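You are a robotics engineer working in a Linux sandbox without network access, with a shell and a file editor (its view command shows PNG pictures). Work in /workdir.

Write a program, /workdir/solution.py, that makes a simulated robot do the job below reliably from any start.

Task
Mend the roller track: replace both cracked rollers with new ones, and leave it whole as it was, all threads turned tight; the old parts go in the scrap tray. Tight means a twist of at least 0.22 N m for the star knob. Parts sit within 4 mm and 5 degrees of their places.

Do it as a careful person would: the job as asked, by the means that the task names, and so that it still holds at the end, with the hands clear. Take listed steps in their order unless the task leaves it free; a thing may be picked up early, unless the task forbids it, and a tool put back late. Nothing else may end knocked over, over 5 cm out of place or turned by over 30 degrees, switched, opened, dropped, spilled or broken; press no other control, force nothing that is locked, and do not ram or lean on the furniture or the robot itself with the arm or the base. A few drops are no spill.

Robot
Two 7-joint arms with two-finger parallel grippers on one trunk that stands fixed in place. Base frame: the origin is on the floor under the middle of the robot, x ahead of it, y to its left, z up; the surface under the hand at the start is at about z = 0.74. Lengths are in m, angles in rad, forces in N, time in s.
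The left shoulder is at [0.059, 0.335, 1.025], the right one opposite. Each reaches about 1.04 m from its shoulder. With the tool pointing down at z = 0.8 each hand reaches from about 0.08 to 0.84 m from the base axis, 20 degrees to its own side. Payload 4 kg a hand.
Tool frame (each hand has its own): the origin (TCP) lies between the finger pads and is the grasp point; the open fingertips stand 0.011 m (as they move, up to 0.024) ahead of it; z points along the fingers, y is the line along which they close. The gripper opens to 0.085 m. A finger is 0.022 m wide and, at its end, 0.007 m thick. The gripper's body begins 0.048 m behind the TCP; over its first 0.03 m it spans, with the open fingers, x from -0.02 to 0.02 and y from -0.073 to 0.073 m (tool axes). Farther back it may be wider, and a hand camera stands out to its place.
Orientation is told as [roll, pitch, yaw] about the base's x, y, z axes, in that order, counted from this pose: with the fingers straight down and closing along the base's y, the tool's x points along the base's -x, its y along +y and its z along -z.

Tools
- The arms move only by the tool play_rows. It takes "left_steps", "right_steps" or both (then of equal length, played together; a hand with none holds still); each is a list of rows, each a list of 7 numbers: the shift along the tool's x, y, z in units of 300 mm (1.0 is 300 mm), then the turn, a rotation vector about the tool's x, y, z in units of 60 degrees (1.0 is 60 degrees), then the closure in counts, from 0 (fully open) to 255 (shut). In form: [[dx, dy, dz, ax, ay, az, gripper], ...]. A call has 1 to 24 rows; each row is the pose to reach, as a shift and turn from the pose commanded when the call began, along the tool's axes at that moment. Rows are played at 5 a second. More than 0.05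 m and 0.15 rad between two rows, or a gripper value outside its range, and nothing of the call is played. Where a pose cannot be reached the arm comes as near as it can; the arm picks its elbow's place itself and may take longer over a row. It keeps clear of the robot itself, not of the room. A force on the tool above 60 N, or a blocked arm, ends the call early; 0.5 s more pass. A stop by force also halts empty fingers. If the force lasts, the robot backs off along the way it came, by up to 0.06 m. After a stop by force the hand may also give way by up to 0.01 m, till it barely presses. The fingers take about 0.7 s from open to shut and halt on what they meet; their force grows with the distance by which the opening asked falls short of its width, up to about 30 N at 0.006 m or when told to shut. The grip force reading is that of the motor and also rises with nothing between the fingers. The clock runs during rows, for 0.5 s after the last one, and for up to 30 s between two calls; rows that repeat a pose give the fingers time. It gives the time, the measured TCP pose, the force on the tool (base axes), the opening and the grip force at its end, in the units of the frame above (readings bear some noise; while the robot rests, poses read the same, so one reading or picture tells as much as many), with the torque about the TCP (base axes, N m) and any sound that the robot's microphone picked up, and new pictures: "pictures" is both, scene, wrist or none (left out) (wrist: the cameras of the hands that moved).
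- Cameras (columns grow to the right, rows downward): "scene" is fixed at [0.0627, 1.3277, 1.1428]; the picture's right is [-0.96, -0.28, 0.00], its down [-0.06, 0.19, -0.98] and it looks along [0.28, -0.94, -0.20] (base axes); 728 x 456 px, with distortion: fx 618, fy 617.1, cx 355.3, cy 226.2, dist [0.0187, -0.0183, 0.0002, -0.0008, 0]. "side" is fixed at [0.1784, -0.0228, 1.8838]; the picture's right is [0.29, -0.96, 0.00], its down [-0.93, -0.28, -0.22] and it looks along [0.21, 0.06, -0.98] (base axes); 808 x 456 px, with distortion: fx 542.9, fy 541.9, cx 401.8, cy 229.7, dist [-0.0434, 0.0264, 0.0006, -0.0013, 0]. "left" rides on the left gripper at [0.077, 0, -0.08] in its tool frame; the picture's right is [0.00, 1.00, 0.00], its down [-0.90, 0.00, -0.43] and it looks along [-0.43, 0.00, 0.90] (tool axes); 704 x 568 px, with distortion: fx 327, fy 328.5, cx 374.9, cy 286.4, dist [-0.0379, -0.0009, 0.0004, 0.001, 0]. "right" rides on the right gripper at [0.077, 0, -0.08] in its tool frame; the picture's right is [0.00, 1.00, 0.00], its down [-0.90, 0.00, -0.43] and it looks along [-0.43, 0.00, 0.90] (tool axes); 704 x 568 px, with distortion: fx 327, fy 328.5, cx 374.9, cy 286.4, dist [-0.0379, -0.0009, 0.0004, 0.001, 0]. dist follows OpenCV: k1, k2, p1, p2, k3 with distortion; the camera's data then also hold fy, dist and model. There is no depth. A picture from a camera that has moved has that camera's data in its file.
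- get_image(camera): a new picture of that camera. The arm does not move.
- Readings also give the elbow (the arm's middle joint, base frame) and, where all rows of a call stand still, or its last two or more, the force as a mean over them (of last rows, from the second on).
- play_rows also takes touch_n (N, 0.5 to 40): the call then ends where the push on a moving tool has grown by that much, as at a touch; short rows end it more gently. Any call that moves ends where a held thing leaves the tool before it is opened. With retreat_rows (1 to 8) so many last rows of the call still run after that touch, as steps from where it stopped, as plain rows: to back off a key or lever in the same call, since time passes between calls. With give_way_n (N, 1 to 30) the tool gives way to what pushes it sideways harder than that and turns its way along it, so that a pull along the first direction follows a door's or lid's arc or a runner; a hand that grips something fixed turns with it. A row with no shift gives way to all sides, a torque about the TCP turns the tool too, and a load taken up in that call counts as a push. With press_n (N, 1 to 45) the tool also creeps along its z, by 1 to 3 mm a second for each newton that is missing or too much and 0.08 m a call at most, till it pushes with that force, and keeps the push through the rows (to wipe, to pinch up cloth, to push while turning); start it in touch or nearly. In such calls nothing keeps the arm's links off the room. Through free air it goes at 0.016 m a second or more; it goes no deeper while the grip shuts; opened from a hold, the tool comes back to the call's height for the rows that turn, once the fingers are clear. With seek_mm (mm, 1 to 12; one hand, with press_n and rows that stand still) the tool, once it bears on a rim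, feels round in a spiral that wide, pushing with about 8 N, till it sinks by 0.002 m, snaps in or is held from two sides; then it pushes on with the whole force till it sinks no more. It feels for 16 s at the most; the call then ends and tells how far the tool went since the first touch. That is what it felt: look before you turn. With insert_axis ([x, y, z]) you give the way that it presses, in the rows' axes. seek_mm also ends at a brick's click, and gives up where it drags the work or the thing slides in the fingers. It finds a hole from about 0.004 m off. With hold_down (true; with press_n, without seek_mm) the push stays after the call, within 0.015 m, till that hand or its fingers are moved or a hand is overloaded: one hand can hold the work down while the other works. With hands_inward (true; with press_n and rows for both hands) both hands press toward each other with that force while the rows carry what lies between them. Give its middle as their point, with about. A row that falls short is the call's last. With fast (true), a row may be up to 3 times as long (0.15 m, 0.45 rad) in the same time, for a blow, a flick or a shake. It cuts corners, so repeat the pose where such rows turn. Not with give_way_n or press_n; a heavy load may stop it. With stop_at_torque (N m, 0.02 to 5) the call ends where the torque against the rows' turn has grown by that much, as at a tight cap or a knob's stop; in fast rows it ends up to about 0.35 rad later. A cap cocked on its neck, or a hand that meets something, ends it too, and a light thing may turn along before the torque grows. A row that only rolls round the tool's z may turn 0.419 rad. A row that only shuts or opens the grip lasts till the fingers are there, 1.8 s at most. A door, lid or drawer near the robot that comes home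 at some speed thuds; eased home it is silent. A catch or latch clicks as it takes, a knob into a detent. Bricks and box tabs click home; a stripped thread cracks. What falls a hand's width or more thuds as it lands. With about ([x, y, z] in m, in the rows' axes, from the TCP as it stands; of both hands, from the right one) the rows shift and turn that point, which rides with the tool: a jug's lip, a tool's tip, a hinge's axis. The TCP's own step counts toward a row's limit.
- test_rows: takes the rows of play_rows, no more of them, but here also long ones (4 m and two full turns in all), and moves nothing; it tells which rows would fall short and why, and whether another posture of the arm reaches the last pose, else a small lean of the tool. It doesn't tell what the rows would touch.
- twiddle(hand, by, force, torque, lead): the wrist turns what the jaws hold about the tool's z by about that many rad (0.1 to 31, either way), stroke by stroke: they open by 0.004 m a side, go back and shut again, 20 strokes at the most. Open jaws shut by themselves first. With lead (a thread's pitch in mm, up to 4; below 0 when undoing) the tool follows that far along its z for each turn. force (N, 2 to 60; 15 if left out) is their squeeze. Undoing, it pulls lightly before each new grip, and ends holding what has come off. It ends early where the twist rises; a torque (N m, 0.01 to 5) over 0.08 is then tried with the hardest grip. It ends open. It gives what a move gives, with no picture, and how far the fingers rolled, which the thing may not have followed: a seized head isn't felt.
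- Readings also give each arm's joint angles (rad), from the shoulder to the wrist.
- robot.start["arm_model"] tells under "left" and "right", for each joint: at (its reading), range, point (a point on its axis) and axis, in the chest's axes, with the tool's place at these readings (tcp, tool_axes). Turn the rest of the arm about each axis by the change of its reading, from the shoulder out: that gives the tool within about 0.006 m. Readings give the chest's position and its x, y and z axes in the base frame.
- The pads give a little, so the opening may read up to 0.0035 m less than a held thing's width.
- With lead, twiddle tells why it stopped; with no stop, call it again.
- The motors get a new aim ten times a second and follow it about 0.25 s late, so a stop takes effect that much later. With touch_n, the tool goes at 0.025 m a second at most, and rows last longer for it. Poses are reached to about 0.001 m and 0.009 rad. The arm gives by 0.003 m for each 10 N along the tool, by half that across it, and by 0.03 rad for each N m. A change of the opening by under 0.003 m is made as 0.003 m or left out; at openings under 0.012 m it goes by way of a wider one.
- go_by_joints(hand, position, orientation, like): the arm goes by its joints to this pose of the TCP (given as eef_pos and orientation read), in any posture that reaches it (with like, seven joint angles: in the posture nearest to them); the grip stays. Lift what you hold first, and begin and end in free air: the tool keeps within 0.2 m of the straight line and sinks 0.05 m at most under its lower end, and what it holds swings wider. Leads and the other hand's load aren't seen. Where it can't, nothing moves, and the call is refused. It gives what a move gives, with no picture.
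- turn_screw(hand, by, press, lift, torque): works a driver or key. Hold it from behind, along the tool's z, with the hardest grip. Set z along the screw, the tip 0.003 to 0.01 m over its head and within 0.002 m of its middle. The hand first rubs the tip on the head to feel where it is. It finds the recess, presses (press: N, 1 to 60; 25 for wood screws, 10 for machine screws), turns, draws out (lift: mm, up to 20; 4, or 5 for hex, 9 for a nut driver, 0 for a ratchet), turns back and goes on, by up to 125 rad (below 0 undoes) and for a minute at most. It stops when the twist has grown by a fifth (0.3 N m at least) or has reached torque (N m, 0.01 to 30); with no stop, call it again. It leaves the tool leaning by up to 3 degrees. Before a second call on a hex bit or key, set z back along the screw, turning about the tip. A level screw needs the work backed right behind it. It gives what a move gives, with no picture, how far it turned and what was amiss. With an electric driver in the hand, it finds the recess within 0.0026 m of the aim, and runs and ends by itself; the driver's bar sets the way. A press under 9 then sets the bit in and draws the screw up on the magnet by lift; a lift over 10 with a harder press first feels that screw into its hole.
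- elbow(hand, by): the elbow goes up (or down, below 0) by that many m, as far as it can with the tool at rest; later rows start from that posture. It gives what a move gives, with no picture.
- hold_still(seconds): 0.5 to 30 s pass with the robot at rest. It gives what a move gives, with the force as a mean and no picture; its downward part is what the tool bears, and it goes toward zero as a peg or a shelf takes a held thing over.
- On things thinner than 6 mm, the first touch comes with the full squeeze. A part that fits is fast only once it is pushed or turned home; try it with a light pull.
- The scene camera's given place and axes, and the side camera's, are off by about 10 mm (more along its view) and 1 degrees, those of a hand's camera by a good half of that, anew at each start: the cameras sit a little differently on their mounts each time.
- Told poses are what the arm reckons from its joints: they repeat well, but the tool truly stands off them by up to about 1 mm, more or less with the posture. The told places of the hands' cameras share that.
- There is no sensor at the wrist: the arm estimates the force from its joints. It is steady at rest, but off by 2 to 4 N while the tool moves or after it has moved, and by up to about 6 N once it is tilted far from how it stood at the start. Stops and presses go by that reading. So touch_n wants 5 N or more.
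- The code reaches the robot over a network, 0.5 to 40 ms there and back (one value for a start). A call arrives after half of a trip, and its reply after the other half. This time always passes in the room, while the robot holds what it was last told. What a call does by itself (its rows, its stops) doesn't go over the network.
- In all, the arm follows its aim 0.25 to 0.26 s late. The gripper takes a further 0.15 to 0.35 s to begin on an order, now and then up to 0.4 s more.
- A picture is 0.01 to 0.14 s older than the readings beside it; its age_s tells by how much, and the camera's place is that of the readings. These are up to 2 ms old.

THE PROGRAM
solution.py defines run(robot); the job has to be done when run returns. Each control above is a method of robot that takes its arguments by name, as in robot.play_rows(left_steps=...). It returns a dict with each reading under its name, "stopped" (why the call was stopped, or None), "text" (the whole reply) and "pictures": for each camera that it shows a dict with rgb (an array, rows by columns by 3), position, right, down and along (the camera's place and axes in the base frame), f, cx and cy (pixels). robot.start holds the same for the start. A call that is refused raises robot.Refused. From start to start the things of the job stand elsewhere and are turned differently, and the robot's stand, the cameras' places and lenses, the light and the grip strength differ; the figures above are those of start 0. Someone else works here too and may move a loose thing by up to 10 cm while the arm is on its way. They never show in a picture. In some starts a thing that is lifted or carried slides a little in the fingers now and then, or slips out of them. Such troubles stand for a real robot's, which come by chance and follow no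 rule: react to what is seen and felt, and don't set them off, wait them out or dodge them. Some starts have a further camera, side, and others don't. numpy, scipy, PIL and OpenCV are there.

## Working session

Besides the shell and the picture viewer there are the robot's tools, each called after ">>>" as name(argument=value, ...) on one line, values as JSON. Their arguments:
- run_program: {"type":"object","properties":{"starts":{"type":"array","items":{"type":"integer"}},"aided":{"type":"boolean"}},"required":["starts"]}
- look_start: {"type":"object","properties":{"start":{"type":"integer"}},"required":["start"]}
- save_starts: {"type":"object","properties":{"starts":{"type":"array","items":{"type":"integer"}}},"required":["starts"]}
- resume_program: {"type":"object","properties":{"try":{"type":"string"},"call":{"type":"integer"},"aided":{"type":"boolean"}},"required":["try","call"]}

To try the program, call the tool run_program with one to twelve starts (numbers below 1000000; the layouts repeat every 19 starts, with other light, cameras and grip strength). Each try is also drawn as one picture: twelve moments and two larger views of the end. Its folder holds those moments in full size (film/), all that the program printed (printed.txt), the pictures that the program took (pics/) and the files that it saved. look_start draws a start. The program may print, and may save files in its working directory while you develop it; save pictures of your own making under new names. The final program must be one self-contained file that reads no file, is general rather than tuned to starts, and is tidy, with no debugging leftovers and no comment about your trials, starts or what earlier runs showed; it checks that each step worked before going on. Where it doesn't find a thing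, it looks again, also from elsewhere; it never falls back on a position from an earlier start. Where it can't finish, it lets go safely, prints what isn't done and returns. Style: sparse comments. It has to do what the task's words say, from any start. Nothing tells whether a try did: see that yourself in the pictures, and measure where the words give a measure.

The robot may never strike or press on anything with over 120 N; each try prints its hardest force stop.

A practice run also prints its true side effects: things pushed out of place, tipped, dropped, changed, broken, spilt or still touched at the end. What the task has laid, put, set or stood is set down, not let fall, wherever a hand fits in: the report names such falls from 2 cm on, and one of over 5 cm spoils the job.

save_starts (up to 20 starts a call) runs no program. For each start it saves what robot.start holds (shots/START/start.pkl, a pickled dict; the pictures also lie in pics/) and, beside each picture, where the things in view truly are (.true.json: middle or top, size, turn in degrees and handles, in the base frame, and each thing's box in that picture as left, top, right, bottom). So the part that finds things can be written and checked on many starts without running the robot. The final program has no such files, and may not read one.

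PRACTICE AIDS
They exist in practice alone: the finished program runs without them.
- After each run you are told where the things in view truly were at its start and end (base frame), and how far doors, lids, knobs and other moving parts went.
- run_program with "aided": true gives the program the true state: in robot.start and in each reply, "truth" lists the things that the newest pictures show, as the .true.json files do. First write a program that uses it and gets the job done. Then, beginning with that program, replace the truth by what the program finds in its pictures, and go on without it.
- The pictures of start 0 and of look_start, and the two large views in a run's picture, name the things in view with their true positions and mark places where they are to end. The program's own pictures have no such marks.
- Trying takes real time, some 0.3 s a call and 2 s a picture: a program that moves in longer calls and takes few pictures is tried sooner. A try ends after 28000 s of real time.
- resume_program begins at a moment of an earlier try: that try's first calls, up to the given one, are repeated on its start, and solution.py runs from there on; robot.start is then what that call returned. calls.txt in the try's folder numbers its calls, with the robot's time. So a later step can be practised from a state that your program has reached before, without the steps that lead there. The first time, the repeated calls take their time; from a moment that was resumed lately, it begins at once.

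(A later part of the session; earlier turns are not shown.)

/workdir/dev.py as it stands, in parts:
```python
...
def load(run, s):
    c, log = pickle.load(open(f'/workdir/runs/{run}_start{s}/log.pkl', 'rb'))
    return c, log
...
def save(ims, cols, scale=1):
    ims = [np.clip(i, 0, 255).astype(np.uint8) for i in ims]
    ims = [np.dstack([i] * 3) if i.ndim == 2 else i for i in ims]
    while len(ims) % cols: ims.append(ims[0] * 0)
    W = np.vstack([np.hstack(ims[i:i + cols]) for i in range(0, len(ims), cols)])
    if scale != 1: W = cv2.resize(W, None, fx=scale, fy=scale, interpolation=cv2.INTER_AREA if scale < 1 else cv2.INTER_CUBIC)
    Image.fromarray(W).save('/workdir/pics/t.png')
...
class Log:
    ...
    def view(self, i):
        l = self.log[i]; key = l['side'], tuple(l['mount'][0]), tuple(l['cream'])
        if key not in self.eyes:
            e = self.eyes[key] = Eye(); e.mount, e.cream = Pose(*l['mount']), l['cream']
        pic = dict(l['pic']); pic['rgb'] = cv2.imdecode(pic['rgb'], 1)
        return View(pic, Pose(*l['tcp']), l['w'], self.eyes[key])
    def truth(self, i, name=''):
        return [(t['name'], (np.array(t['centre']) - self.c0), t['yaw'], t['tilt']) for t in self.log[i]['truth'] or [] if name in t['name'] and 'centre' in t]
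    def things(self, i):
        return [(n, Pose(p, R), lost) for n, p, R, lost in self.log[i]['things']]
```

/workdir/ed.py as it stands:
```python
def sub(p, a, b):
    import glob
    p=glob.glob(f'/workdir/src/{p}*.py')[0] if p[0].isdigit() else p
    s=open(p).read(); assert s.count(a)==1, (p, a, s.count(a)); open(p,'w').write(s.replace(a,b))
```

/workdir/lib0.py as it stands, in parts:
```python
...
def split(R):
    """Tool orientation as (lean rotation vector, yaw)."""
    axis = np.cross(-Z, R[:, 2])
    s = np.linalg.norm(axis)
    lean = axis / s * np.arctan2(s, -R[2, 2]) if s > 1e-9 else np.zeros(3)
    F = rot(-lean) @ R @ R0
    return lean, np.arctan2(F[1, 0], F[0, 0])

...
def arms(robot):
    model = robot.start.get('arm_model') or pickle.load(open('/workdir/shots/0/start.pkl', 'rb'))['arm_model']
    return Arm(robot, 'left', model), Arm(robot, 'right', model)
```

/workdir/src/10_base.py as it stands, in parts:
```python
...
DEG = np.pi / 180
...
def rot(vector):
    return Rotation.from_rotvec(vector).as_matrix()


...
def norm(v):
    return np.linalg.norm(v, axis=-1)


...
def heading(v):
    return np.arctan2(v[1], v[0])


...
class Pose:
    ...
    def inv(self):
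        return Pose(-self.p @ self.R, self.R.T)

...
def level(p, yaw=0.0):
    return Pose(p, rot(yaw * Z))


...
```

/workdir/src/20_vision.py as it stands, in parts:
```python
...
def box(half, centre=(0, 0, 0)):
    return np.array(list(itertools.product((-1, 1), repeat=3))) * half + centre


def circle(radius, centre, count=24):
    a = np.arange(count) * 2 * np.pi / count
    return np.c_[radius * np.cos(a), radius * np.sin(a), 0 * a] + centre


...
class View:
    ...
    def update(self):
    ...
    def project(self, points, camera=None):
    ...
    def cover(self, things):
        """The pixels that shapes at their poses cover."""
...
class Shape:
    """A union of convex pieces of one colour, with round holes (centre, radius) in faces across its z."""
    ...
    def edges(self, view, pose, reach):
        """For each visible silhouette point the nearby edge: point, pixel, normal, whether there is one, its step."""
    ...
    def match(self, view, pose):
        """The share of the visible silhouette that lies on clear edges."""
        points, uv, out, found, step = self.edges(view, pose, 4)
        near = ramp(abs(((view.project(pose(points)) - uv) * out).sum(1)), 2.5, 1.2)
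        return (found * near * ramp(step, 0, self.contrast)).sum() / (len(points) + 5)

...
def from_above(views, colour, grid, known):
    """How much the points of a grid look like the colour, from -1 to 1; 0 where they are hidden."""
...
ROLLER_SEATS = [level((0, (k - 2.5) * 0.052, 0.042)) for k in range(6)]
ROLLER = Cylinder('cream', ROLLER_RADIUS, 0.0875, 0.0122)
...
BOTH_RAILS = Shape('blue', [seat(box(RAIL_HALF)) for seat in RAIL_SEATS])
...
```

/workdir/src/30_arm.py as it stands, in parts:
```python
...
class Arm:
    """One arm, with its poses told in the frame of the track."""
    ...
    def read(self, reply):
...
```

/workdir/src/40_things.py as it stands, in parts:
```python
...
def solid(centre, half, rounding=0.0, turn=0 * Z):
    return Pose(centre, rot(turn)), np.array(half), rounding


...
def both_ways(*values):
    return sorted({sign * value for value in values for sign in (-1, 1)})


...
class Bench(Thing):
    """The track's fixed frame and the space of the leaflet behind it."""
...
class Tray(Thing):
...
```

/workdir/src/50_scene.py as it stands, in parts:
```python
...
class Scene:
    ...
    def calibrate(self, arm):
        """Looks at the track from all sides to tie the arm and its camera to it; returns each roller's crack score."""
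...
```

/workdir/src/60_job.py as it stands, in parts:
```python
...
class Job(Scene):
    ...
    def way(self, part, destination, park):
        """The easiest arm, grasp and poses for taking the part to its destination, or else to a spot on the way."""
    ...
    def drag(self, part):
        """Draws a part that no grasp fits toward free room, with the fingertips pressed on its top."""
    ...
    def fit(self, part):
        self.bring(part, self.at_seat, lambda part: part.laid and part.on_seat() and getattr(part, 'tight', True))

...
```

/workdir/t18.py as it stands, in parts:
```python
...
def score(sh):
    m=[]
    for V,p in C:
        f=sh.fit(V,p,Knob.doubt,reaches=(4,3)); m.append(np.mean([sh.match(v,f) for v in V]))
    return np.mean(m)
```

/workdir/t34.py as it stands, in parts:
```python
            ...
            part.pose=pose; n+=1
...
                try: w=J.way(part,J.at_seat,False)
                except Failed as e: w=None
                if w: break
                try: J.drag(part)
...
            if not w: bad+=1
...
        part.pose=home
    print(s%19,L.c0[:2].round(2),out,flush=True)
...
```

```bash
cd /workdir && python3 - <<'E'
s=open('t34.py').read()
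s=s.replace("""            try: w=J.way(part,J.at_seat,False)
            except Failed as e: w=None
            if not w: bad+=1; out.append((type(part).__name__,(p[:2]*1000).round().tolist(),round(heading(pose.R[:,0])/DEG)))
""","""            def travel(arm,t,o): raise StopIteration(sys._getframe(1).f_locals['shift'])
            J.travel=travel
            for drags in range(6):
                try: w=J.way(part,J.at_seat,False)
                except Failed as e: w=None
                if w: break
                try: J.drag(part)
                except StopIteration as e: part.pose=part.pose+e.value
                except Failed: break
            if not w: bad+=1
            if drags or not w: out.append((type(part).__name__,(p[:2]*1000).round().astype(int).tolist(),drags,'ok' if w else 'DEAD'))
""")
open('t34.py','w').write(s)
E
(OMP_NUM_THREADS=1 python3 t34.py 0 > o0.txt 2>&1 & OMP_NUM_THREADS=1 python3 t34.py 1 > o1.txt 2>&1; wait); cat o0.txt o1.txt
python3 - <<'E'
import glob,json,numpy as np
seen={}
for f in sorted(glob.glob('/workdir/shots/*/pics/*.true.json')):
    s=int(f.split('/')[3]); T=json.load(open(f)); T=T if isinstance(T,list) else T.get('things',T)
    r=[t for t in T if t['name']=='guide rail']; l=[t for t in T if t['name']=='leaflet']
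    if len(r)==2 and l and s%19 not in seen:
        c=np.mean([t.get('centre',t.get('middle')) for t in r],0); seen[s%19]=1
        print(s%19,c[:2].round(2),(np.array(l[0].get('centre',l[0].get('middle')))-c)[:2].round(3),{k:v for k,v in l[0].items() if k in('size','yaw','turn','tilt')})
E
```

```text
12 [0.5  0.08] [('Knob', [238, -320], 0, 'DEAD'), ('Knob', [195, 324], 1, 'ok')]
14 [0.4  0.08] [('Knob', [336, -333], 0, 'DEAD'), ('Knob', [358, -327], 0, 'DEAD'), ('Knob', [233, -318], 0, 'DEAD')]
16 [0.64 0.03] [('Roller', [204, 161], 0, 'DEAD'), ('Roller', [194, 166], 0, 'DEAD'), ('Roller', [186, 251], 0, 'DEAD'), ('Roller', [210, 173], 0, 'DEAD'), ('Roller', [213, 250], 0, 'DEAD'), ('Roller', [165, 127], 5, 'DEAD')]
4 [0.55 0.03] []
8 [0.5  0.08] [('Knob', [196, -325], 1, 'ok'), ('Knob', [240, -328], 0, 'DEAD'), ('Knob', [211, -318], 0, 'DEAD'), ('Knob', [182, 318], 1, 'ok')]
10 [0.5  0.08] [('Knob', [251, -320], 0, 'DEAD')]
18 [0.4  0.03] [('Knob', [243, -313], 0, 'DEAD'), ('Knob', [329, -318], 0, 'DEAD'), ('Knob', [318, -340], 0, 'DEAD'), ('Knob', [236, -334], 0, 'DEAD'), ('Knob', [188, -309], 0, 'DEAD'), ('Knob', [189, -320], 1, 'ok'), ('Knob', [205, -329], 0, 'DEAD')]
6 [ 0.5  -0.02] []
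19 333
11 [0.55 0.08] []
13 [0.5  0.03] [('Knob', [181, -304], 1, 'ok'), ('Knob', [193, -315], 0, 'DEAD'), ('Knob', [226, -320], 0, 'DEAD')]
15 [ 0.5  -0.07] [('Knob', [265, -350], 1, 'ok'), ('Knob', [258, -335], 0, 'DEAD'), ('Knob', [238, -309], 0, 'DEAD')]
3 [0.55 0.03] [('Roller', [176, 83], 3, 'ok'), ('Roller', [201, 228], 0, 'DEAD'), ('Roller', [206, 225], 0, 'DEAD'), ('Roller', [165, 73], 5, 'DEAD'), ('Roller', [165, 221], 1, 'ok'), ('Roller', [154, 82], 2, 'ok')]
5 [ 0.55 -0.07] []
9 [0.44 0.08] [('Roller', [162, 72], 3, 'ok'), ('Roller', [193, 202], 0, 'DEAD'), ('Roller', [170, 211], 1, 'ok'), ('Roller', [193, 220], 0, 'DEAD'), ('Roller', [169, 228], 1, 'ok')]
7 [ 0.4  -0.02] [('Knob', [297, -331], 0, 'DEAD'), ('Knob', [373, -345], 0, 'DEAD'), ('Knob', [332, -328], 0, 'DEAD'), ('Knob', [246, -336], 0, 'DEAD')]
17 [ 0.4  -0.02] [('Knob', [290, -312], 0, 'DEAD'), ('Knob', [246, -318], 0, 'DEAD')]
15 331
1 [ 0.4  -0.02] [ 0.326 -0.084] {'size': [0.42, 0.193, 0.265], 'yaw': -80.0, 'tilt': 0}
6 [ 0.5  -0.02] [0.32  0.073] {'size': [0.42, 0.193, 0.265], 'yaw': -79.0, 'tilt': 0}
7 [ 0.4  -0.02] [ 0.283 -0.093] {'size': [0.42, 0.193, 0.265], 'yaw': -82.0, 'tilt': 0}
10 [0.5  0.08] [ 0.301 -0.098] {'size': [0.42, 0.193, 0.265], 'yaw': -82.0, 'tilt': 0}
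14 [0.4  0.08] [0.29  0.075] {'size': [0.42, 0.193, 0.265], 'yaw': -85.0, 'tilt': 0}
17 [ 0.4  -0.02] [ 0.299 -0.022] {'size': [0.42, 0.193, 0.265], 'yaw': -88.0, 'tilt': 0}
18 [0.4  0.03] [0.324 0.077] {'size': [0.42, 0.193, 0.265], 'yaw': -79.0, 'tilt': 0}
2 [0.4  0.03] [ 0.284 -0.062] {'size': [0.42, 0.193, 0.265], 'yaw': -99.0, 'tilt': 0}
8 [0.5  0.08] [0.28 0.04] {'size': [0.42, 0.193, 0.265], 'yaw': -93.0, 'tilt': 0}
12 [0.5  0.08] [0.331 0.085] {'size': [0.42, 0.193, 0.265], 'yaw': -90.0, 'tilt': 0}
13 [0.5  0.03] [ 0.306 -0.078] {'size': [0.42, 0.193, 0.265], 'yaw': -88.0, 'tilt': 0}
3 [0.55 0.03] [ 0.313 -0.035] {'size': [0.42, 0.193, 0.265], 'yaw': -84.0, 'tilt': 0}
4 [0.55 0.03] [ 0.327 -0.049] {'size': [0.42, 0.193, 0.265], 'yaw': -87.0, 'tilt': 0}
9 [0.44 0.08] [0.342 0.071] {'size': [0.42, 0.193, 0.265], 'yaw': -90.0, 'tilt': 0}
```

```bash
cd /workdir && python3 - <<'E'
exec(open('/workdir/dev.py').read())
ims=[]
for s in (501,506,508):
    L=Log('032',s)
    print(s,[(i,l['tag'][:9]) for i,l in enumerate(L.log) if any(t['name']=='leaflet' for t in l['truth'] or [])][:30])
    ims+=[np.array(Image.open(sorted(glob.glob(f'runs/032_start{s}/pics/000_left.png'))[0]).convert('RGB'))[:520]] if glob.glob(f'runs/032_start{s}/pics/000_left.png') else []
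    ims+=[L.view(i).rgb[:520] for i in (0,)]
ims+=[np.array(Image.open('start0/pics/000_right.png').convert('RGB'))[:520]]
save(ims,3,0.7); print(len(ims))
E
ls runs/032_start501/pics | head -5; ls runs/032_start501/film | head -3
```

```text
501 [(0, 'calibrate'), (1, 'calibrate'), (2, 'calibrate'), (3, 'calibrate'), (4, 'calibrate'), (5, 'calibrate'), (10, 'locate ne'), (16, 'calibrate'), (17, 'calibrate'), (18, 'calibrate'), (19, 'calibrate'), (20, 'calibrate'), (21, 'calibrate'), (22, 'locate_fi'), (24, 'locate st'), (25, 'locate st'), (26, 'take star'), (27, 'lower sta'), (28, 'locate st'), (29, 'locate st'), (30, 'locate st'), (32, 'take star'), (33, 'lower sta'), (34, 'locate st'), (35, 'locate st'), (36, 'locate ra'), (37, 'locate ra'), (38, 'take rail'), (39, 'lower rai'), (40, 'locate ra')]
506 [(0, 'calibrate'), (1, 'calibrate'), (2, 'calibrate'), (3, 'calibrate'), (4, 'calibrate'), (5, 'calibrate'), (6, 'locate_fi'), (8, 'locate ne'), (9, 'locate ne'), (10, 'locate ne'), (11, 'locate ne'), (12, 'locate ne'), (13, 'locate ne'), (14, 'locate ne'), (16, 'calibrate'), (17, 'calibrate'), (18, 'calibrate'), (19, 'calibrate'), (20, 'calibrate'), (21, 'calibrate'), (24, 'locate st'), (25, 'locate st'), (26, 'take star'), (27, 'lower sta'), (28, 'locate st'), (29, 'locate st'), (30, 'locate st'), (32, 'take star'), (35, 'locate st'), (36, 'locate ra')]
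508 [(0, 'calibrate'), (1, 'calibrate'), (2, 'calibrate'), (3, 'calibrate'), (4, 'calibrate'), (5, 'calibrate'), (6, 'locate_fi'), (9, 'locate ne'), (10, 'locate ne'), (13, 'locate ne'), (14, 'locate ne'), (16, 'calibrate'), (17, 'calibrate'), (18, 'calibrate'), (19, 'calibrate'), (20, 'calibrate'), (21, 'calibrate'), (24, 'locate st'), (25, 'locate st'), (26, 'take star'), (29, 'locate st'), (30, 'locate st'), (32, 'take star'), (36, 'locate ra'), (37, 'locate ra'), (38, 'take rail'), (40, 'locate ra'), (42, 'locate ra'), (44, 'take rail'), (48, 'locate cr')]
7
000_left.json
000_left.png
000_right.json
000_right.png
000_scene.json
00_0s.png
01_45s.png
02_84s.png
```

View /workdir/pics/t.png

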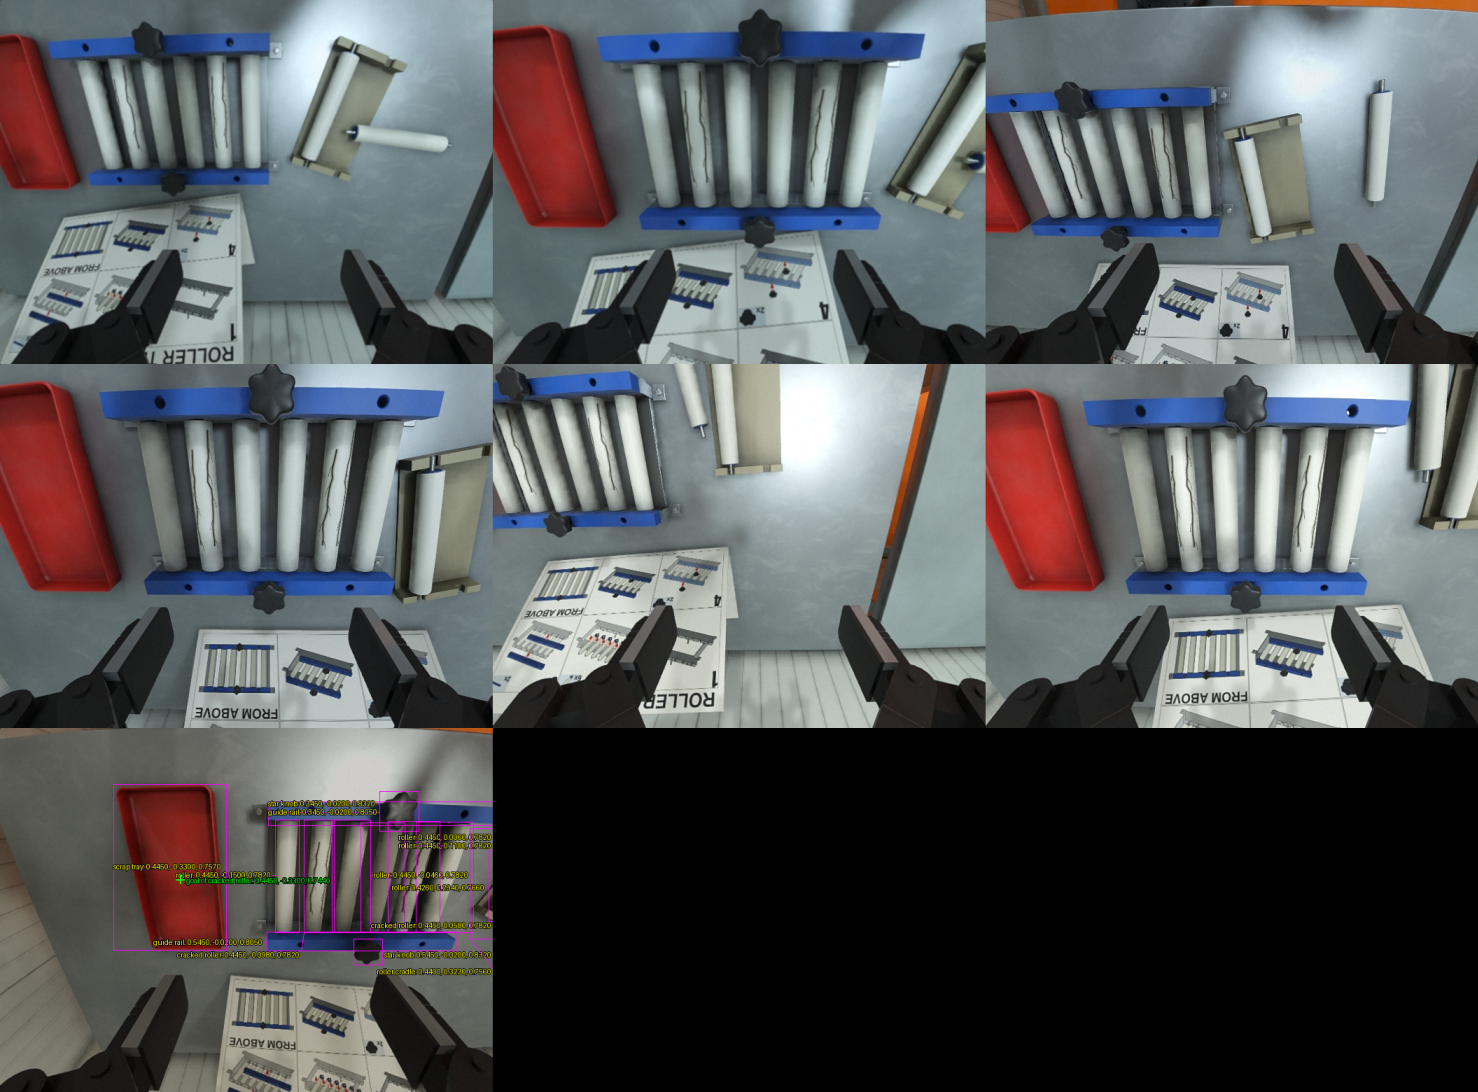

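View /workdir/start0/pics/000_side.png

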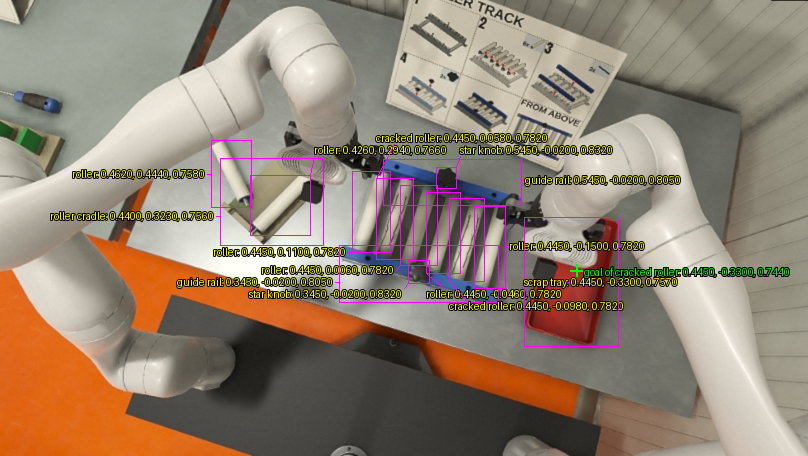

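```bash
cd /workdir && cat > t35.py <<'E'
exec(open('/workdir/dev.py').read())
def calviews(L, side):
    idx=[i for i,l in enumerate(L.log) if l['tag'].startswith('calibrate') and l['side']==side][:6]
    vs=[L.view(i) for i in idx]
    tr=calibrate(vs,Pose())
    for v in vs: v.tcp=tr.inv@v.tcp; v.update()
    return vs
def true_leaflet(L):
    for i in range(len(L)):
        for n,c,yaw,t in L.truth(i,'leaflet'): return level(c*(1,1,0),(yaw+90)*DEG)
if __name__=='__main__':
    ims=[]
    for s in (501,508):
        L=Log('032',s); T=true_leaflet(L); vs=calviews(L,'left')
        for v in vs:
            im=v.rgb.copy()
            P=np.array([(-.0965,-.21,0),(-.0965,.21,0),(.0965,.21,.265),(.0965,-.21,.265)]); F=np.array([(-.0965,-.21,0),(-.0965,.21,0),(.0965,.21,0),(.0965,-.21,0)])
            for Q,c in ((P,(0,255,0)),(F,(255,0,255))):
                for a,b in zip(Q,np.roll(Q,-1,0)):
                    pts=T(np.linspace(a,b,30))
                    for u,z in zip(v.project(pts),v.camera.inv(pts)[:,2]):
                        if z>.02: cv2.circle(im,tuple(u.round().astype(int).tolist()),1,c,-1)
            ims.append(im[:520])
    save(ims,3,0.7)
E
python3 t35.py
```

```text
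(no output)
```

View /workdir/pics/t.png

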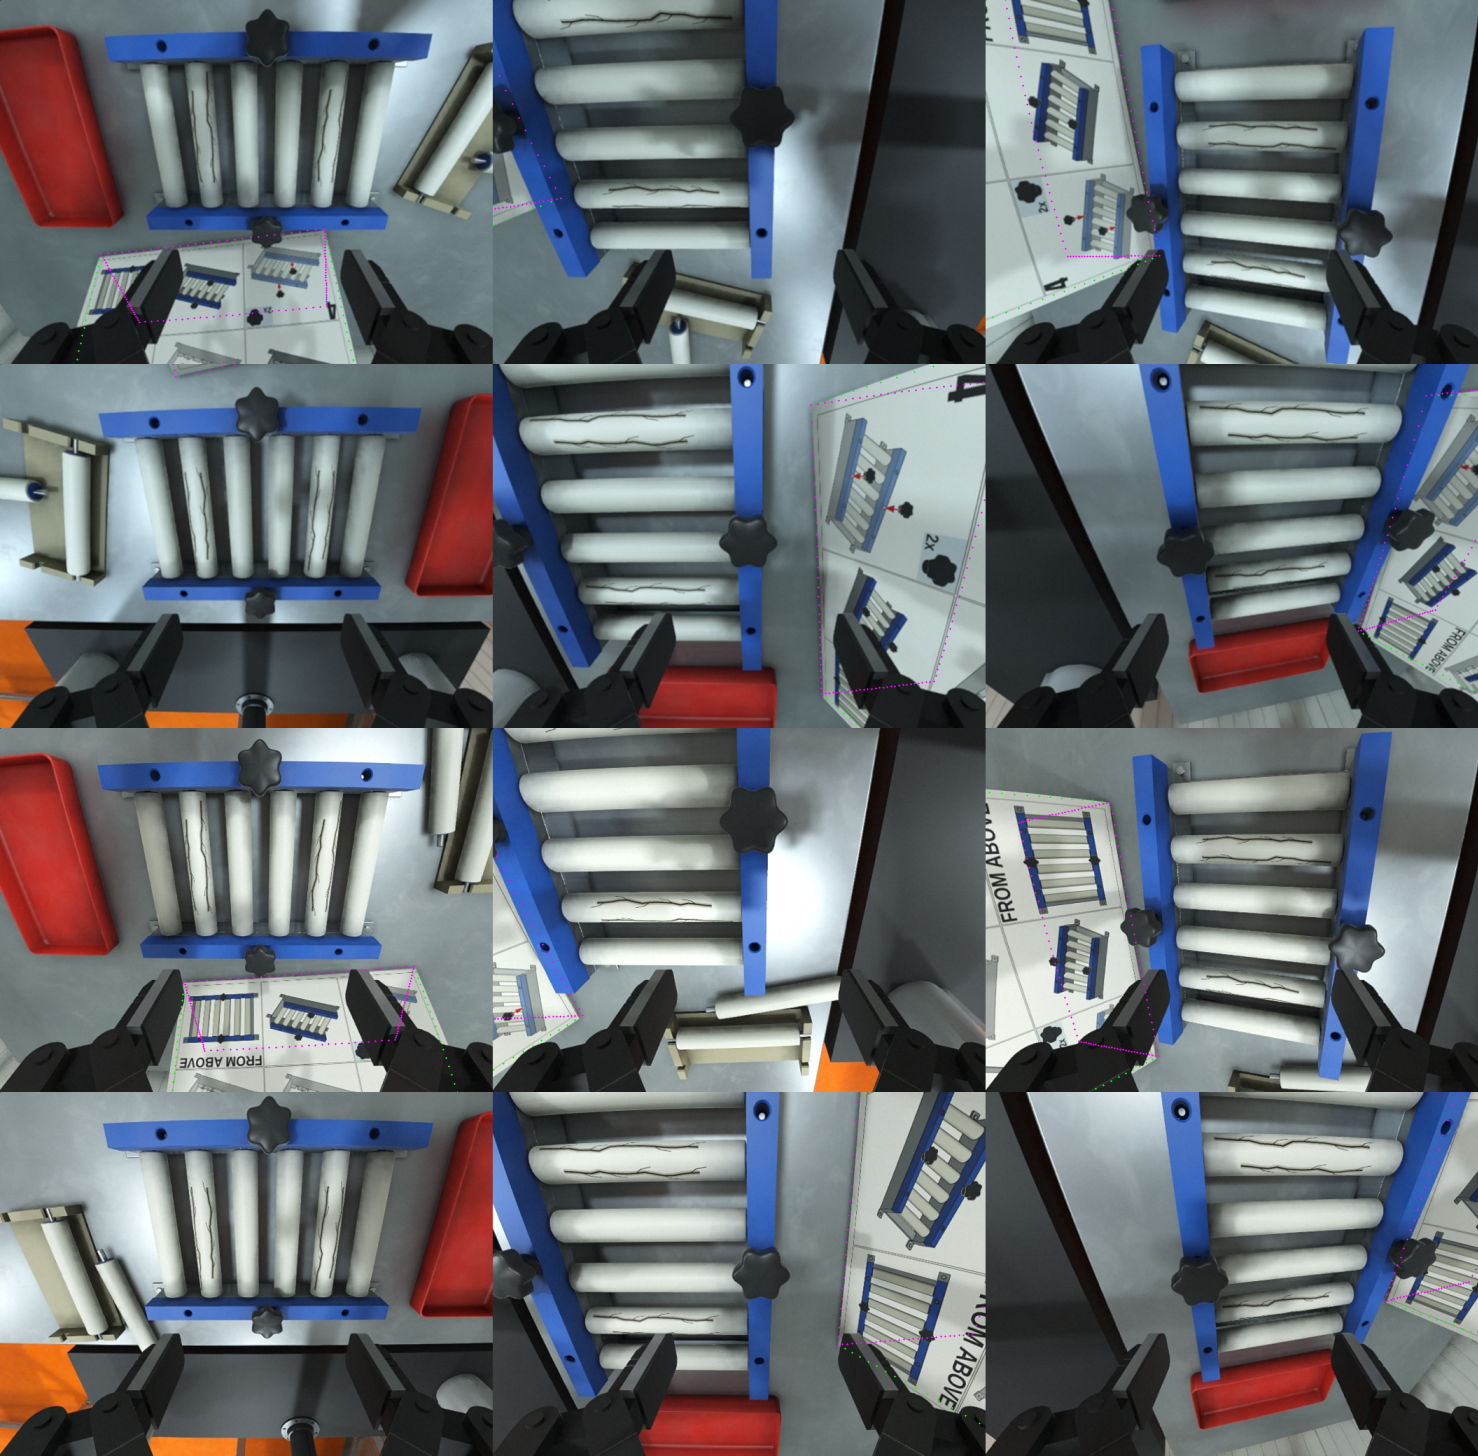

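```bash
cd /workdir && cat > t36.py <<'E'
exec(open('/workdir/t35.py').read().split("if __name__")[0])
BOARD = Pose(0.1325 * Z, rot(36 * DEG * Y))
LEAF = Shape('cream', [BOARD(box((0.0005, 0.21, 0.1635)))])
def find(views):
    for v in views: v.clear = v.clear * ~v.cover([(BOTH_RAILS, Pose())] + [(ROLLER, s) for s in ROLLER_SEATS])
    fits = [LEAF.fit(views, level((x, y, 0), yaw), np.array([0.03, 0.03, 0, 0, 0, 0.15]), reaches=(32, 16, 8, 4, 3)) for x in (0.29, 0.33) for y in both_ways(0, 0.05, 0.1) for yaw in (-0.1, 0.1)]
    out = []
    for p in fits:
        m = np.array([LEAF.match(v, p) for v in views]); n = np.array([len(LEAF.edges(v, p, 4)[0]) for v in views])
        out.append(((m * (n + 5)).sum() / (n.sum() + 20), p, np.sort(m)[-3:].mean()))
    return sorted(out, key=first, reverse=True)
if __name__=='__main__':
  k=int(sys.argv[1])
  for d in sorted(sum([glob.glob(f'runs/{r}_*') for r in sys.argv[2:]],[]))[k::2]:
    run,s=d[5:8],int(d.split('start')[1]); L=Log(run,s); T=true_leaflet(L); vs=calviews(L,'left'); t=time.time()
    F=find(vs); m,p,m3=F[0]; wrong=[f for f in F if norm(f[1].p-T.p)>.012 or abs(heading(f[1].R[:,0])-heading(T.R[:,0]))>.04]
    print(run,s,s%19,'mark %.2f %.2f'%(m,m3),'err',((p.p-T.p)*1000).round()[:2],round((heading(p.R[:,0])-heading(T.R[:,0]))/DEG,1),'good',len(F)-len(wrong),'best wrong',[(round(f[0],2),round(f[2],2),((f[1].p-T.p)*1000).round()[:2].tolist()) for f in wrong[:1]],round(time.time()-t,1),flush=True)
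E
export OMP_NUM_THREADS=1; (python3 t36.py 0 032 028 > o0.txt 2>&1 & python3 t36.py 1 032 028 > o1.txt 2>&1; wait); cat o0.txt o1.txt | sed 's/np.float64//g'
```

```text
028 406 7 mark 0.60 0.57 err [2. 2.] 0.4 good 1 best wrong [((0.55), (0.57), [-4.0, 40.0])] 1.1
028 408 9 mark 0.65 0.81 err [ 4. -3.] -0.7 good 4 best wrong [((0.55), (0.75), [3.0, -137.0])] 1.3
028 410 11 mark 0.62 0.78 err [ 4. -3.] -0.0 good 4 best wrong [((0.48), (0.7), [26.0, -137.0])] 1.2
028 412 13 mark 0.62 0.70 err [4. 5.] -0.1 good 8 best wrong [((0.57), (0.74), [2.0, 61.0])] 1.1
028 414 15 mark 0.71 0.82 err [ 5. -5.] -0.8 good 5 best wrong [((0.61), (0.68), [3.0, 19.0])] 1.1
028 416 17 mark 0.60 0.76 err [ 4. -9.] -0.5 good 3 best wrong [((0.56), (0.77), [4.0, -12.0])] 1.1
032 500 6 mark 0.68 0.77 err [ 4. -4.] -0.3 good 8 best wrong [((0.59), (0.79), [30.0, -136.0])] 1.1
032 502 8 mark 0.65 0.70 err [ 3. -2.] -0.4 good 2 best wrong [((0.46), (0.48), [-5.0, -131.0])] 1.0
032 504 10 mark 0.66 0.71 err [3. 3.] 0.4 good 5 best wrong [((0.62), (0.66), [-10.0, 95.0])] 1.0
032 506 12 mark 0.61 0.77 err [ 5. -3.] -1.0 good 7 best wrong [((0.46), (0.56), [5.0, -35.0])] 1.1
032 508 14 mark 0.61 0.69 err [3. 6.] -0.4 good 5 best wrong [((0.48), (0.59), [1.0, 27.0])] 1.1
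032 510 16 mark 0.78 0.81 err [ 6. -5.] -0.2 good 7 best wrong [((0.7), (0.77), [2.0, 24.0])] 1.1
028 407 8 mark 0.66 0.69 err [ 3. -4.] -0.4 good 2 best wrong [((0.47), (0.47), [-5.0, -139.0])] 1.1
028 409 10 mark 0.71 0.79 err [3. 2.] 0.3 good 5 best wrong [((0.62), (0.68), [-3.0, 44.0])] 1.2
028 411 12 mark 0.65 0.80 err [ 5. -4.] -1.0 good 7 best wrong [((0.49), (0.61), [4.0, -34.0])] 1.0
028 413 14 mark 0.62 0.71 err [ 4. -2.] -0.5 good 4 best wrong [((0.47), (0.65), [9.0, -74.0])] 1.1
028 415 16 mark 0.73 0.77 err [ 5. -5.] -0.4 good 3 best wrong [((0.63), (0.69), [1.0, 34.0])] 1.2
028 417 18 mark 0.67 0.81 err [ 4. -4.] -0.4 good 8 best wrong [((0.55), (0.73), [30.0, -136.0])] 1.0
032 501 7 mark 0.68 0.70 err [2. 2.] 0.5 good 1 best wrong [((0.62), (0.69), [-2.0, 28.0])] 1.1
032 503 9 mark 0.69 0.82 err [ 5. -4.] -1.0 good 4 best wrong [((0.54), (0.7), [4.0, -136.0])] 1.1
032 505 11 mark 0.70 0.84 err [ 6. -4.] -0.4 good 3 best wrong [((0.56), (0.66), [12.0, -41.0])] 1.0
032 507 13 mark 0.56 0.62 err [3. 4.] 0.4 good 8 best wrong [((0.55), (0.67), [1.0, 60.0])] 1.1
032 509 15 mark 0.77 0.83 err [ 5. -4.] -0.7 good 4 best wrong [((0.68), (0.74), [3.0, 19.0])] 1.0
032 511 17 mark 0.64 0.84 err [ 4. -6.] -0.5 good 4 best wrong [((0.53), (0.64), [2.0, 68.0])] 1.1
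```

```bash
cd /workdir && cat > t36.py <<'E'
exec(open('/workdir/t35.py').read().split("if __name__")[0])
BOARD = Pose((0.003, 0, 0.1325), rot(36 * DEG * Y))
LEAF = Shape('cream', [BOARD(box((0.0005, 0.21, 0.1635)))])
def find(views):
    points = np.array(list(itertools.product([0], np.arange(-0.2375, 0.24, 0.019), np.arange(-0.19, 0, 0.018))))
    inside = (abs(points[:, 1]) < 0.21) & (points[:, 2] > -0.1635)
    rim = inside & ((abs(points[:, 1]) > 0.17) | (points[:, 2] < -0.13))
    points, w = BOARD(points[rim | ~inside]), np.where(inside[rim | ~inside], 1 / rim.sum(), -1 / (~inside).sum())
    guesses = [level((x, y, 0), yaw * DEG) for x in np.arange(0.26, 0.37, 0.0125) for y in np.arange(-0.15, 0.15, 0.01) for yaw in range(-15, 16, 3)]
    known = [(BOTH_RAILS, Pose())] + [(ROLLER, s) for s in ROLLER_SEATS]
    scores = from_above(views, 'cream', np.array([g(points) for g in guesses]), known) @ w
    g = guesses[scores.argmax()]
    p = LEAF.fit(views, g, np.array([0.01, 0.01, 0, 0, 0, 0.05]))
    return scores, guesses, g, p, np.sort([LEAF.match(v, p) for v in views])[-3:].mean()
if __name__=='__main__':
  k=int(sys.argv[1])
  for d in sorted(sum([glob.glob(f'runs/{r}_*') for r in sys.argv[2:]],[]))[k::2]:
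    run,s=d[5:8],int(d.split('start')[1]); L=Log(run,s); T=true_leaflet(L); vs=calviews(L,'left'); t=time.time()
    sc,G,g,p,m=find(vs); far=np.array([norm(x.p-T.p)>.03 for x in G])
    e=lambda p:[*((p.p-T.p)*1000).round()[:2].astype(int).tolist(),round(float(heading(p.R[:,0])-heading(T.R[:,0]))/DEG,1)]
    print(run,s,s%19,'score %.2f far %.2f match %.2f'%(sc.max(),sc[far].max(),m),e(g),e(p),round(time.time()-t,1),flush=True)
E
export OMP_NUM_THREADS=1; (python3 t36.py 0 032 028 026 031 > o0.txt 2>&1 & python3 t36.py 1 032 028 026 031 > o1.txt 2>&1; wait); cat o0.txt o1.txt
```

```text
026 201 11 score 1.08 far 0.93 match 0.73 [0, -4, -3.0] [2, -3, -0.2] 0.6
026 203 13 score 1.50 far 1.06 match 0.65 [-9, -2, 1.0] [0, 5, 0.3] 0.5
026 205 15 score 1.42 far 1.08 match 0.76 [-12, 4, 0.0] [2, -4, -0.8] 0.5
026 212 3 score 0.94 far 0.72 match 0.82 [-3, -5, 0.0] [3, -6, 0.3] 0.5
026 214 5 score 1.40 far 1.10 match 0.81 [-10, -1, 1.0] [1, -5, -0.3] 0.5
026 218 9 score 1.12 far 0.95 match 0.78 [-7, -1, 0.0] [2, -3, -0.5] 0.4
028 406 7 score 1.30 far 0.90 match 0.57 [2, -7, -2.0] [-1, 1, 0.4] 0.4
028 408 9 score 1.42 far 1.10 match 0.81 [-7, -1, 0.0] [1, -3, -0.7] 0.4
028 410 11 score 0.98 far 0.78 match 0.78 [-13, 6, 0.0] [1, -3, -0.0] 0.4
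028 412 13 score 1.59 far 1.12 match 0.70 [-9, -2, 1.0] [1, 3, -0.2] 0.4
028 414 15 score 1.35 far 1.08 match 0.82 [-12, 4, 0.0] [2, -5, -0.7] 0.4
028 416 17 score 1.39 far 1.15 match 0.78 [-1, -8, -2.0] [1, -10, -0.9] 0.5
031 431 13 score 0.77 far 0.68 match 0.76 [-9, -2, 1.0] [0, 3, 0.2] 0.5
031 436 18 score 1.41 far 1.09 match 0.74 [-1, -7, -2.0] [3, -6, -1.0] 0.4
031 440 3 score 0.89 far 0.65 match 0.69 [-3, -5, 0.0] [1, 3, 0.8] 0.4
031 443 6 score 1.42 far 1.04 match 0.82 [-10, -3, 1.0] [2, -3, -0.5] 0.4
032 500 6 score 1.47 far 1.06 match 0.79 [-10, -3, 1.0] [2, -5, -0.4] 0.3
032 502 8 score 1.12 far 0.89 match 0.69 [-8, 1, 0.0] [0, -2, -0.4] 0.4
032 504 10 score 1.53 far 1.01 match 0.65 [-4, -2, -2.0] [0, 2, 0.4] 0.4
032 506 12 score 1.41 far 1.03 match 0.77 [-8, -5, 0.0] [2, -3, -1.0] 0.4
032 508 14 score 1.24 far 0.90 match 0.60 [-5, -4, -2.0] [1, -3, -0.4] 0.4
032 510 16 score 1.30 far 1.03 match 0.81 [0, -3, -2.0] [3, -5, -0.2] 0.4
026 202 12 score 1.42 far 1.05 match 0.81 [-8, -5, 0.0] [2, -3, -0.7] 0.6
026 204 14 score 1.07 far 0.79 match 0.69 [-5, 15, -2.0] [0, 6, -0.7] 0.5
026 206 16 score 1.16 far 0.95 match 0.89 [0, -13, -2.0] [3, -7, -0.2] 0.5
026 213 4 score 1.50 far 1.22 match 0.73 [-4, -1, 0.0] [2, 1, 0.8] 0.5
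026 217 8 score 1.25 far 0.96 match 0.70 [-8, 1, 0.0] [0, -3, -0.4] 0.6
026 219 10 score 1.30 far 0.87 match 0.71 [-4, 8, -2.0] [0, 2, 0.2] 0.5
028 407 8 score 1.19 far 0.93 match 0.69 [-8, 0, 0.0] [0, -4, -0.3] 0.5
028 409 10 score 1.41 far 0.94 match 0.75 [-4, 8, -2.0] [0, 1, 0.3] 0.5
028 411 12 score 1.39 far 1.03 match 0.79 [-8, -5, 0.0] [2, -3, -1.0] 0.4
028 413 14 score 1.20 far 1.00 match 0.68 [-5, 6, -2.0] [1, -3, -0.6] 0.4
028 415 16 score 0.46 far 0.45 match 0.62 [-25, -13, 1.0] [1, -4, 0.8] 0.4
028 417 18 score 1.41 far 1.10 match 0.82 [-1, 3, -2.0] [1, -5, -0.4] 0.5
031 435 17 score 1.24 far 1.12 match 0.74 [-1, -8, -2.0] [0, -9, 0.1] 0.5
031 438 1 score 1.57 far 1.15 match 0.73 [-3, -6, -1.0] [1, 1, -0.1] 0.4
031 442 5 score 1.40 far 1.19 match 0.81 [-10, -1, 1.0] [1, -4, -0.2] 0.4
031 444 7 score 1.40 far 1.01 match 0.70 [-11, 4, -2.0] [-1, 2, 0.5] 0.4
032 501 7 score 1.41 far 1.00 match 0.67 [-11, 3, -2.0] [-1, 1, 0.5] 0.4
032 503 9 score 1.43 far 1.15 match 0.82 [-7, -1, 0.0] [2, -4, -1.0] 0.5
032 505 11 score 1.05 far 0.86 match 0.83 [-13, 6, 0.0] [3, -4, -0.4] 0.4
032 507 13 score 1.20 far 0.86 match 0.64 [-9, 8, -2.0] [0, 3, 0.0] 0.4
032 509 15 score 1.44 far 1.11 match 0.84 [-12, 4, 0.0] [2, -4, -0.7] 0.3
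032 511 17 score 1.12 far 0.92 match 0.84 [-1, -8, -2.0] [1, -7, -0.5] 0.4
```

```bash
cd /workdir && python3 - <<'E'
from ed import sub
sub('20', '''

def calibrate(views, track):''', '''BOARD = Pose((0.003, 0, 0.1325), rot(36 * DEG * Y))
LEAFLET = Shape('cream', [BOARD(box((0.0005, 0.21, 0.1635)))])


def calibrate(views, track):''')
sub('20', '''

def crack_score(''', '''

def find_leaflet(views):
    """The pose behind the track at which the leaflet's rim is pale and its border isn't; None if in doubt."""
    points = np.array(list(itertools.product([0], np.linspace(-0.2375, 0.2375, 26), np.arange(-0.19, 0, 0.018))))
    beyond = np.maximum(abs(points[:, 1]) - 0.21, -0.1635 - points[:, 2])
    rim, border = BOARD(points[(beyond < 0) & (beyond > -0.04)]), BOARD(points[beyond > 0])
    guesses = [level((x, y, 0), yaw * DEG) for x in np.linspace(0.26, 0.36, 9) for y in np.linspace(-0.15, 0.15, 31) for yaw in range(-15, 16, 3)]
    track = [(BOTH_RAILS, Pose())] + [(ROLLER, seat) for seat in ROLLER_SEATS]
    inside, outside = (from_above(views, 'cream', np.array([guess(band) for guess in guesses]), track).mean(1) for band in (rim, border))
    pose = LEAFLET.fit(views, guesses[np.argmax(inside - outside)], np.array([0.01, 0.01, 0, 0, 0, 0.05]))
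    sure = max(inside - outside) > 0.6 and sorted(LEAFLET.match(view, pose) for view in views)[-4] > 0.5
    return pose if sure else None


def crack_score(''')
sub('40', '''    """The track's fixed frame and the space of the leaflet behind it."""
    solids = [piece for x in (-0.1, 0.1) for piece in (''', '''    """The track's fixed frame and the leaflet behind it, which gets a wide berth until it is measured."""
    frame = [piece for x in (-0.1, 0.1) for piece in (''')
sub('40', '''    solids += [solid((0.35, 0, 0.062), (0.11, 0.31, 0.17), turn=36 * DEG * Y), solid((0.35, 0, 0), (0.15, 0.33, 0.03))]
''', '''    berth = [solid((0.35, 0, 0.062), (0.11, 0.31, 0.17), turn=36 * DEG * Y), solid((0.35, 0, 0), (0.15, 0.33, 0.03))]
    solids = frame + berth

    def place_leaflet(self, pose):
        if pose:
            self.solids = self.frame + [(pose @ BOARD @ Pose(0.08 * X), np.array([0.09, 0.225, 0.173]), 0)]
''')
sub('50', '''        """Looks at the track from all sides to tie the arm and its camera to it; returns each roller's crack score."""''',
 '''        """Looks at the track from all sides to tie the arm and its camera to it; returns the views."""''')
sub('50', '''        return np.array([crack_score(views, track @ seat) for seat in ROLLER_SEATS])''', '''        for view in views:
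            view.tcp = track.inv @ view.tcp
            view.update()
        return views''')
sub('50', '''        self.robot, self.things = robot, [Bench(Pose())]
        self.arms = Arm(robot, 'left'), Arm(robot, 'right')
''', '''        self.robot, self.bench = robot, Bench(Pose())
        self.things, self.arms = [self.bench], (Arm(robot, 'left'), Arm(robot, 'right'))
''')
sub('50', "self.things[0].lost = True", "self.bench.lost = True")
sub('50', "self.things[0].lost = False", "self.bench.lost = False")
sub('60', "Tray(level(-0.33 * Y)), {}, []", "Tray(level(-0.33 * Y)), {}, list(Bench.berth)")
sub('60', "        cracks = self.calibrate(self.arms[0])\n", "        views = self.calibrate(self.arms[0])\n")
sub('60', "        cracks += self.calibrate(self.arms[1])\n", "        views += self.calibrate(self.arms[1])\n        self.bench.place_leaflet(find_leaflet(views))\n")
sub('60', "        order = np.argsort(-cracks)\n", "        cracks = np.array([crack_score(views, seat) for seat in ROLLER_SEATS])\n        order = np.argsort(-cracks)\n")
E
cat > t37.py <<'E'
exec(open('/workdir/t35.py').read().split("if __name__")[0])
k=int(sys.argv[1]); out={}
for d in sorted(sum([glob.glob(f'runs/{r}_*') for r in sys.argv[2:]],[]))[k::2]:
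    run,s=d[5:8],int(d.split('start')[1])
    try: L=Log(run,s); T=true_leaflet(L); a,b=calviews(L,'left'),calviews(L,'right')
    except Exception as e: print(d,'skip'); continue
    p=find_leaflet(a+b); c=np.sort([crack_score(a+b,x) for x in ROLLER_SEATS]); o=np.sort([crack_score(a,x)+crack_score(b,x) for x in ROLLER_SEATS])
    e=lambda p:p and [*((p.p-T.p)*1000).round()[:2].astype(int).tolist(),round(float(heading(p.R[:,0])-heading(T.R[:,0]))/DEG,1)]
    print(run,s,s%19,e(p),'m4 %.2f'%sorted(LEAFLET.match(v,p or T) for v in a+b)[-4],'crack %.1f old %.1f'%(c[-2]/c[-3],o[-2]/o[-3]),end=' | ',flush=True)
E
export OMP_NUM_THREADS=1; (python3 t37.py 0 033 032 028 026 031 030 027 > o0.txt 2>&1 & python3 t37.py 1 033 032 028 026 031 030 027 > o1.txt 2>&1; wait); cat o0.txt o1.txt
```

```text
026 201 11 [2, -3, 0.3] m4 0.80 crack 5.0 old 5.1 | 026 203 13 [0, 4, 0.2] m4 0.70 crack 5.8 old 5.4 | 026 205 15 [2, -4, -0.8] m4 0.79 crack 6.8 old 6.4 | 026 212 3 [0, 4, 0.6] m4 0.81 crack 5.3 old 5.2 | 026 214 5 [1, -5, -0.2] m4 0.85 crack 4.9 old 4.4 | 026 218 9 [2, -4, -0.8] m4 0.83 crack 6.7 old 7.1 | 027 300 15 [2, -4, -0.7] m4 0.80 crack 5.7 old 5.4 | 027 302 17 [0, 4, -0.4] m4 0.74 crack 6.5 old 5.8 | 027 304 0 [0, -4, -0.2] m4 0.81 crack 6.4 old 5.5 | 027 306 2 [2, 6, -0.6] m4 0.70 crack 4.4 old 4.6 | 027 308 4 [1, 1, -0.3] m4 0.80 crack 4.6 old 4.4 | 028 406 7 [-1, 2, 0.4] m4 0.75 crack 5.9 old 5.8 | 028 408 9 [1, -3, -0.7] m4 0.82 crack 8.5 old 8.5 | 028 410 11 [2, -3, 0.2] m4 0.78 crack 6.3 old 6.1 | 028 412 13 [1, 4, -0.0] m4 0.64 crack 3.6 old 3.8 | 028 414 15 [2, -5, -0.5] m4 0.84 crack 5.6 old 6.0 | 028 416 17 [0, -7, -0.3] m4 0.74 crack 5.5 old 5.7 | 030 430 12 [1, -4, -0.8] m4 0.72 crack 3.6 old 3.5 | 030 432 14 [1, -4, -0.1] m4 0.70 crack 4.9 old 4.8 | 030 434 16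 [3, -5, -0.2] m4 0.84 crack 6.6 old 6.1 | 030 436 18 [2, -5, -0.6] m4 0.80 crack 7.4 old 7.5 | 030 438 1 [0, 1, -0.2] m4 0.70 crack 6.3 old 6.7 | 030 440 3 [0, 5, 0.7] m4 0.76 crack 8.4 old 7.4 | 031 431 13 None m4 0.64 crack 7.2 old 7.0 | 031 436 18 [2, -6, -0.7] m4 0.76 crack 8.2 old 7.9 | 031 440 3 [1, 5, 0.7] m4 0.76 crack 8.0 old 7.1 | 031 443 6 [1, -4, 0.1] m4 0.80 crack 6.4 old 5.9 | 032 500 6 [1, -5, -0.1] m4 0.82 crack 4.8 old 5.1 | 032 502 8 [0, -2, -0.2] m4 0.69 crack 6.0 old 5.2 | 032 504 10 [1, 3, 0.2] m4 0.66 crack 5.8 old 6.3 | 032 506 12 [1, -3, -0.5] m4 0.73 crack 7.3 old 7.1 | 032 508 14 [1, -3, -0.3] m4 0.71 crack 6.4 old 6.5 | 032 510 16 [3, -5, -0.2] m4 0.85 crack 6.8 old 7.2 | 033 520 7 [0, 2, 0.5] m4 0.74 crack 6.9 old 7.1 | 033 522 9 [2, -3, -0.8] m4 0.80 crack 5.8 old 5.6 | 026 202 12 [1, -4, -0.4] m4 0.78 crack 3.9 old 4.1 | 026 204 14 [0, 6, -0.3] m4 0.74 crack 7.2 old 7.4 | 026 206 16 [3, -5, -0.2] m4 0.86 crack 6.6 old 7.1 | 026 213 4 [1, 6, 0.9] m4 0.73 crack 4.5 old 4.5 | 026 217 8 [0, -3, -0.1] m4 0.75 crack 6.1 old 5.6 | 026 219 10 [0, 3, 0.2] m4 0.71 crack 4.8 old 4.9 | 027 301 16 [3, -6, -0.2] m4 0.83 crack 4.7 old 4.8 | 027 303 18 [2, -6, -0.4] m4 0.86 crack 4.9 old 4.9 | 027 305 1 [0, 3, -0.1] m4 0.73 crack 5.7 old 5.4 | 027 307 3 [0, 4, 0.6] m4 0.78 crack 5.7 old 5.8 | 027 309 5 [1, -4, -0.2] m4 0.86 crack 5.8 old 5.7 | 028 407 8 [0, -4, -0.3] m4 0.75 crack 4.4 old 3.8 | 028 409 10 [0, 2, 0.1] m4 0.64 crack 6.8 old 7.1 | 028 411 12 [1, -3, -0.5] m4 0.83 crack 4.4 old 3.8 | 028 413 14 [1, -3, -0.3] m4 0.74 crack 5.3 old 5.5 | 028 415 16 None m4 0.73 crack 5.7 old 5.2 | 028 417 18 [2, -5, -0.3] m4 0.82 crack 6.0 old 6.3 | 030 431 13 None m4 0.65 crack 7.1 old 7.1 | 030 433 15 [2, -4, -0.6] m4 0.83 crack 5.5 old 5.4 | 030 435 17 [0, 11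, 0.0] m4 0.66 crack 8.8 old 7.8 | 030 437 0 [1, -5, -0.3] m4 0.76 crack 6.4 old 6.5 | 030 439 2 [0, -5, -0.5] m4 0.64 crack 8.4 old 7.1 | 030 441 4 [2, 4, -0.3] m4 0.80 crack 4.5 old 4.3 | 031 435 17 [0, 4, 0.0] m4 0.70 crack 8.4 old 7.7 | 031 438 1 [0, 1, -0.1] m4 0.69 crack 6.6 old 6.7 | 031 442 5 [1, -5, -0.3] m4 0.86 crack 6.1 old 5.8 | 031 444 7 [-1, 3, 0.4] m4 0.71 crack 5.2 old 5.1 | 032 501 7 [0, 1, 0.5] m4 0.66 crack 5.2 old 5.8 | 032 503 9 [2, -4, -0.9] m4 0.78 crack 5.1 old 5.1 | 032 505 11 [3, -4, 0.1] m4 0.83 crack 5.7 old 5.4 | 032 507 13 [1, 4, 0.2] m4 0.60 crack 7.6 old 7.6 | 032 509 15 [2, -4, -0.8] m4 0.86 crack 4.0 old 4.3 | 032 511 17 [0, 5, -0.2] m4 0.72 crack 7.2 old 7.4 | 033 521 8 [0, -4, -0.2] m4 0.73 crack 4.4 old 4.4 | 033 523 10 [0, 2, 0.2] m4 0.66 crack 5.8 old 6.6 | 
```

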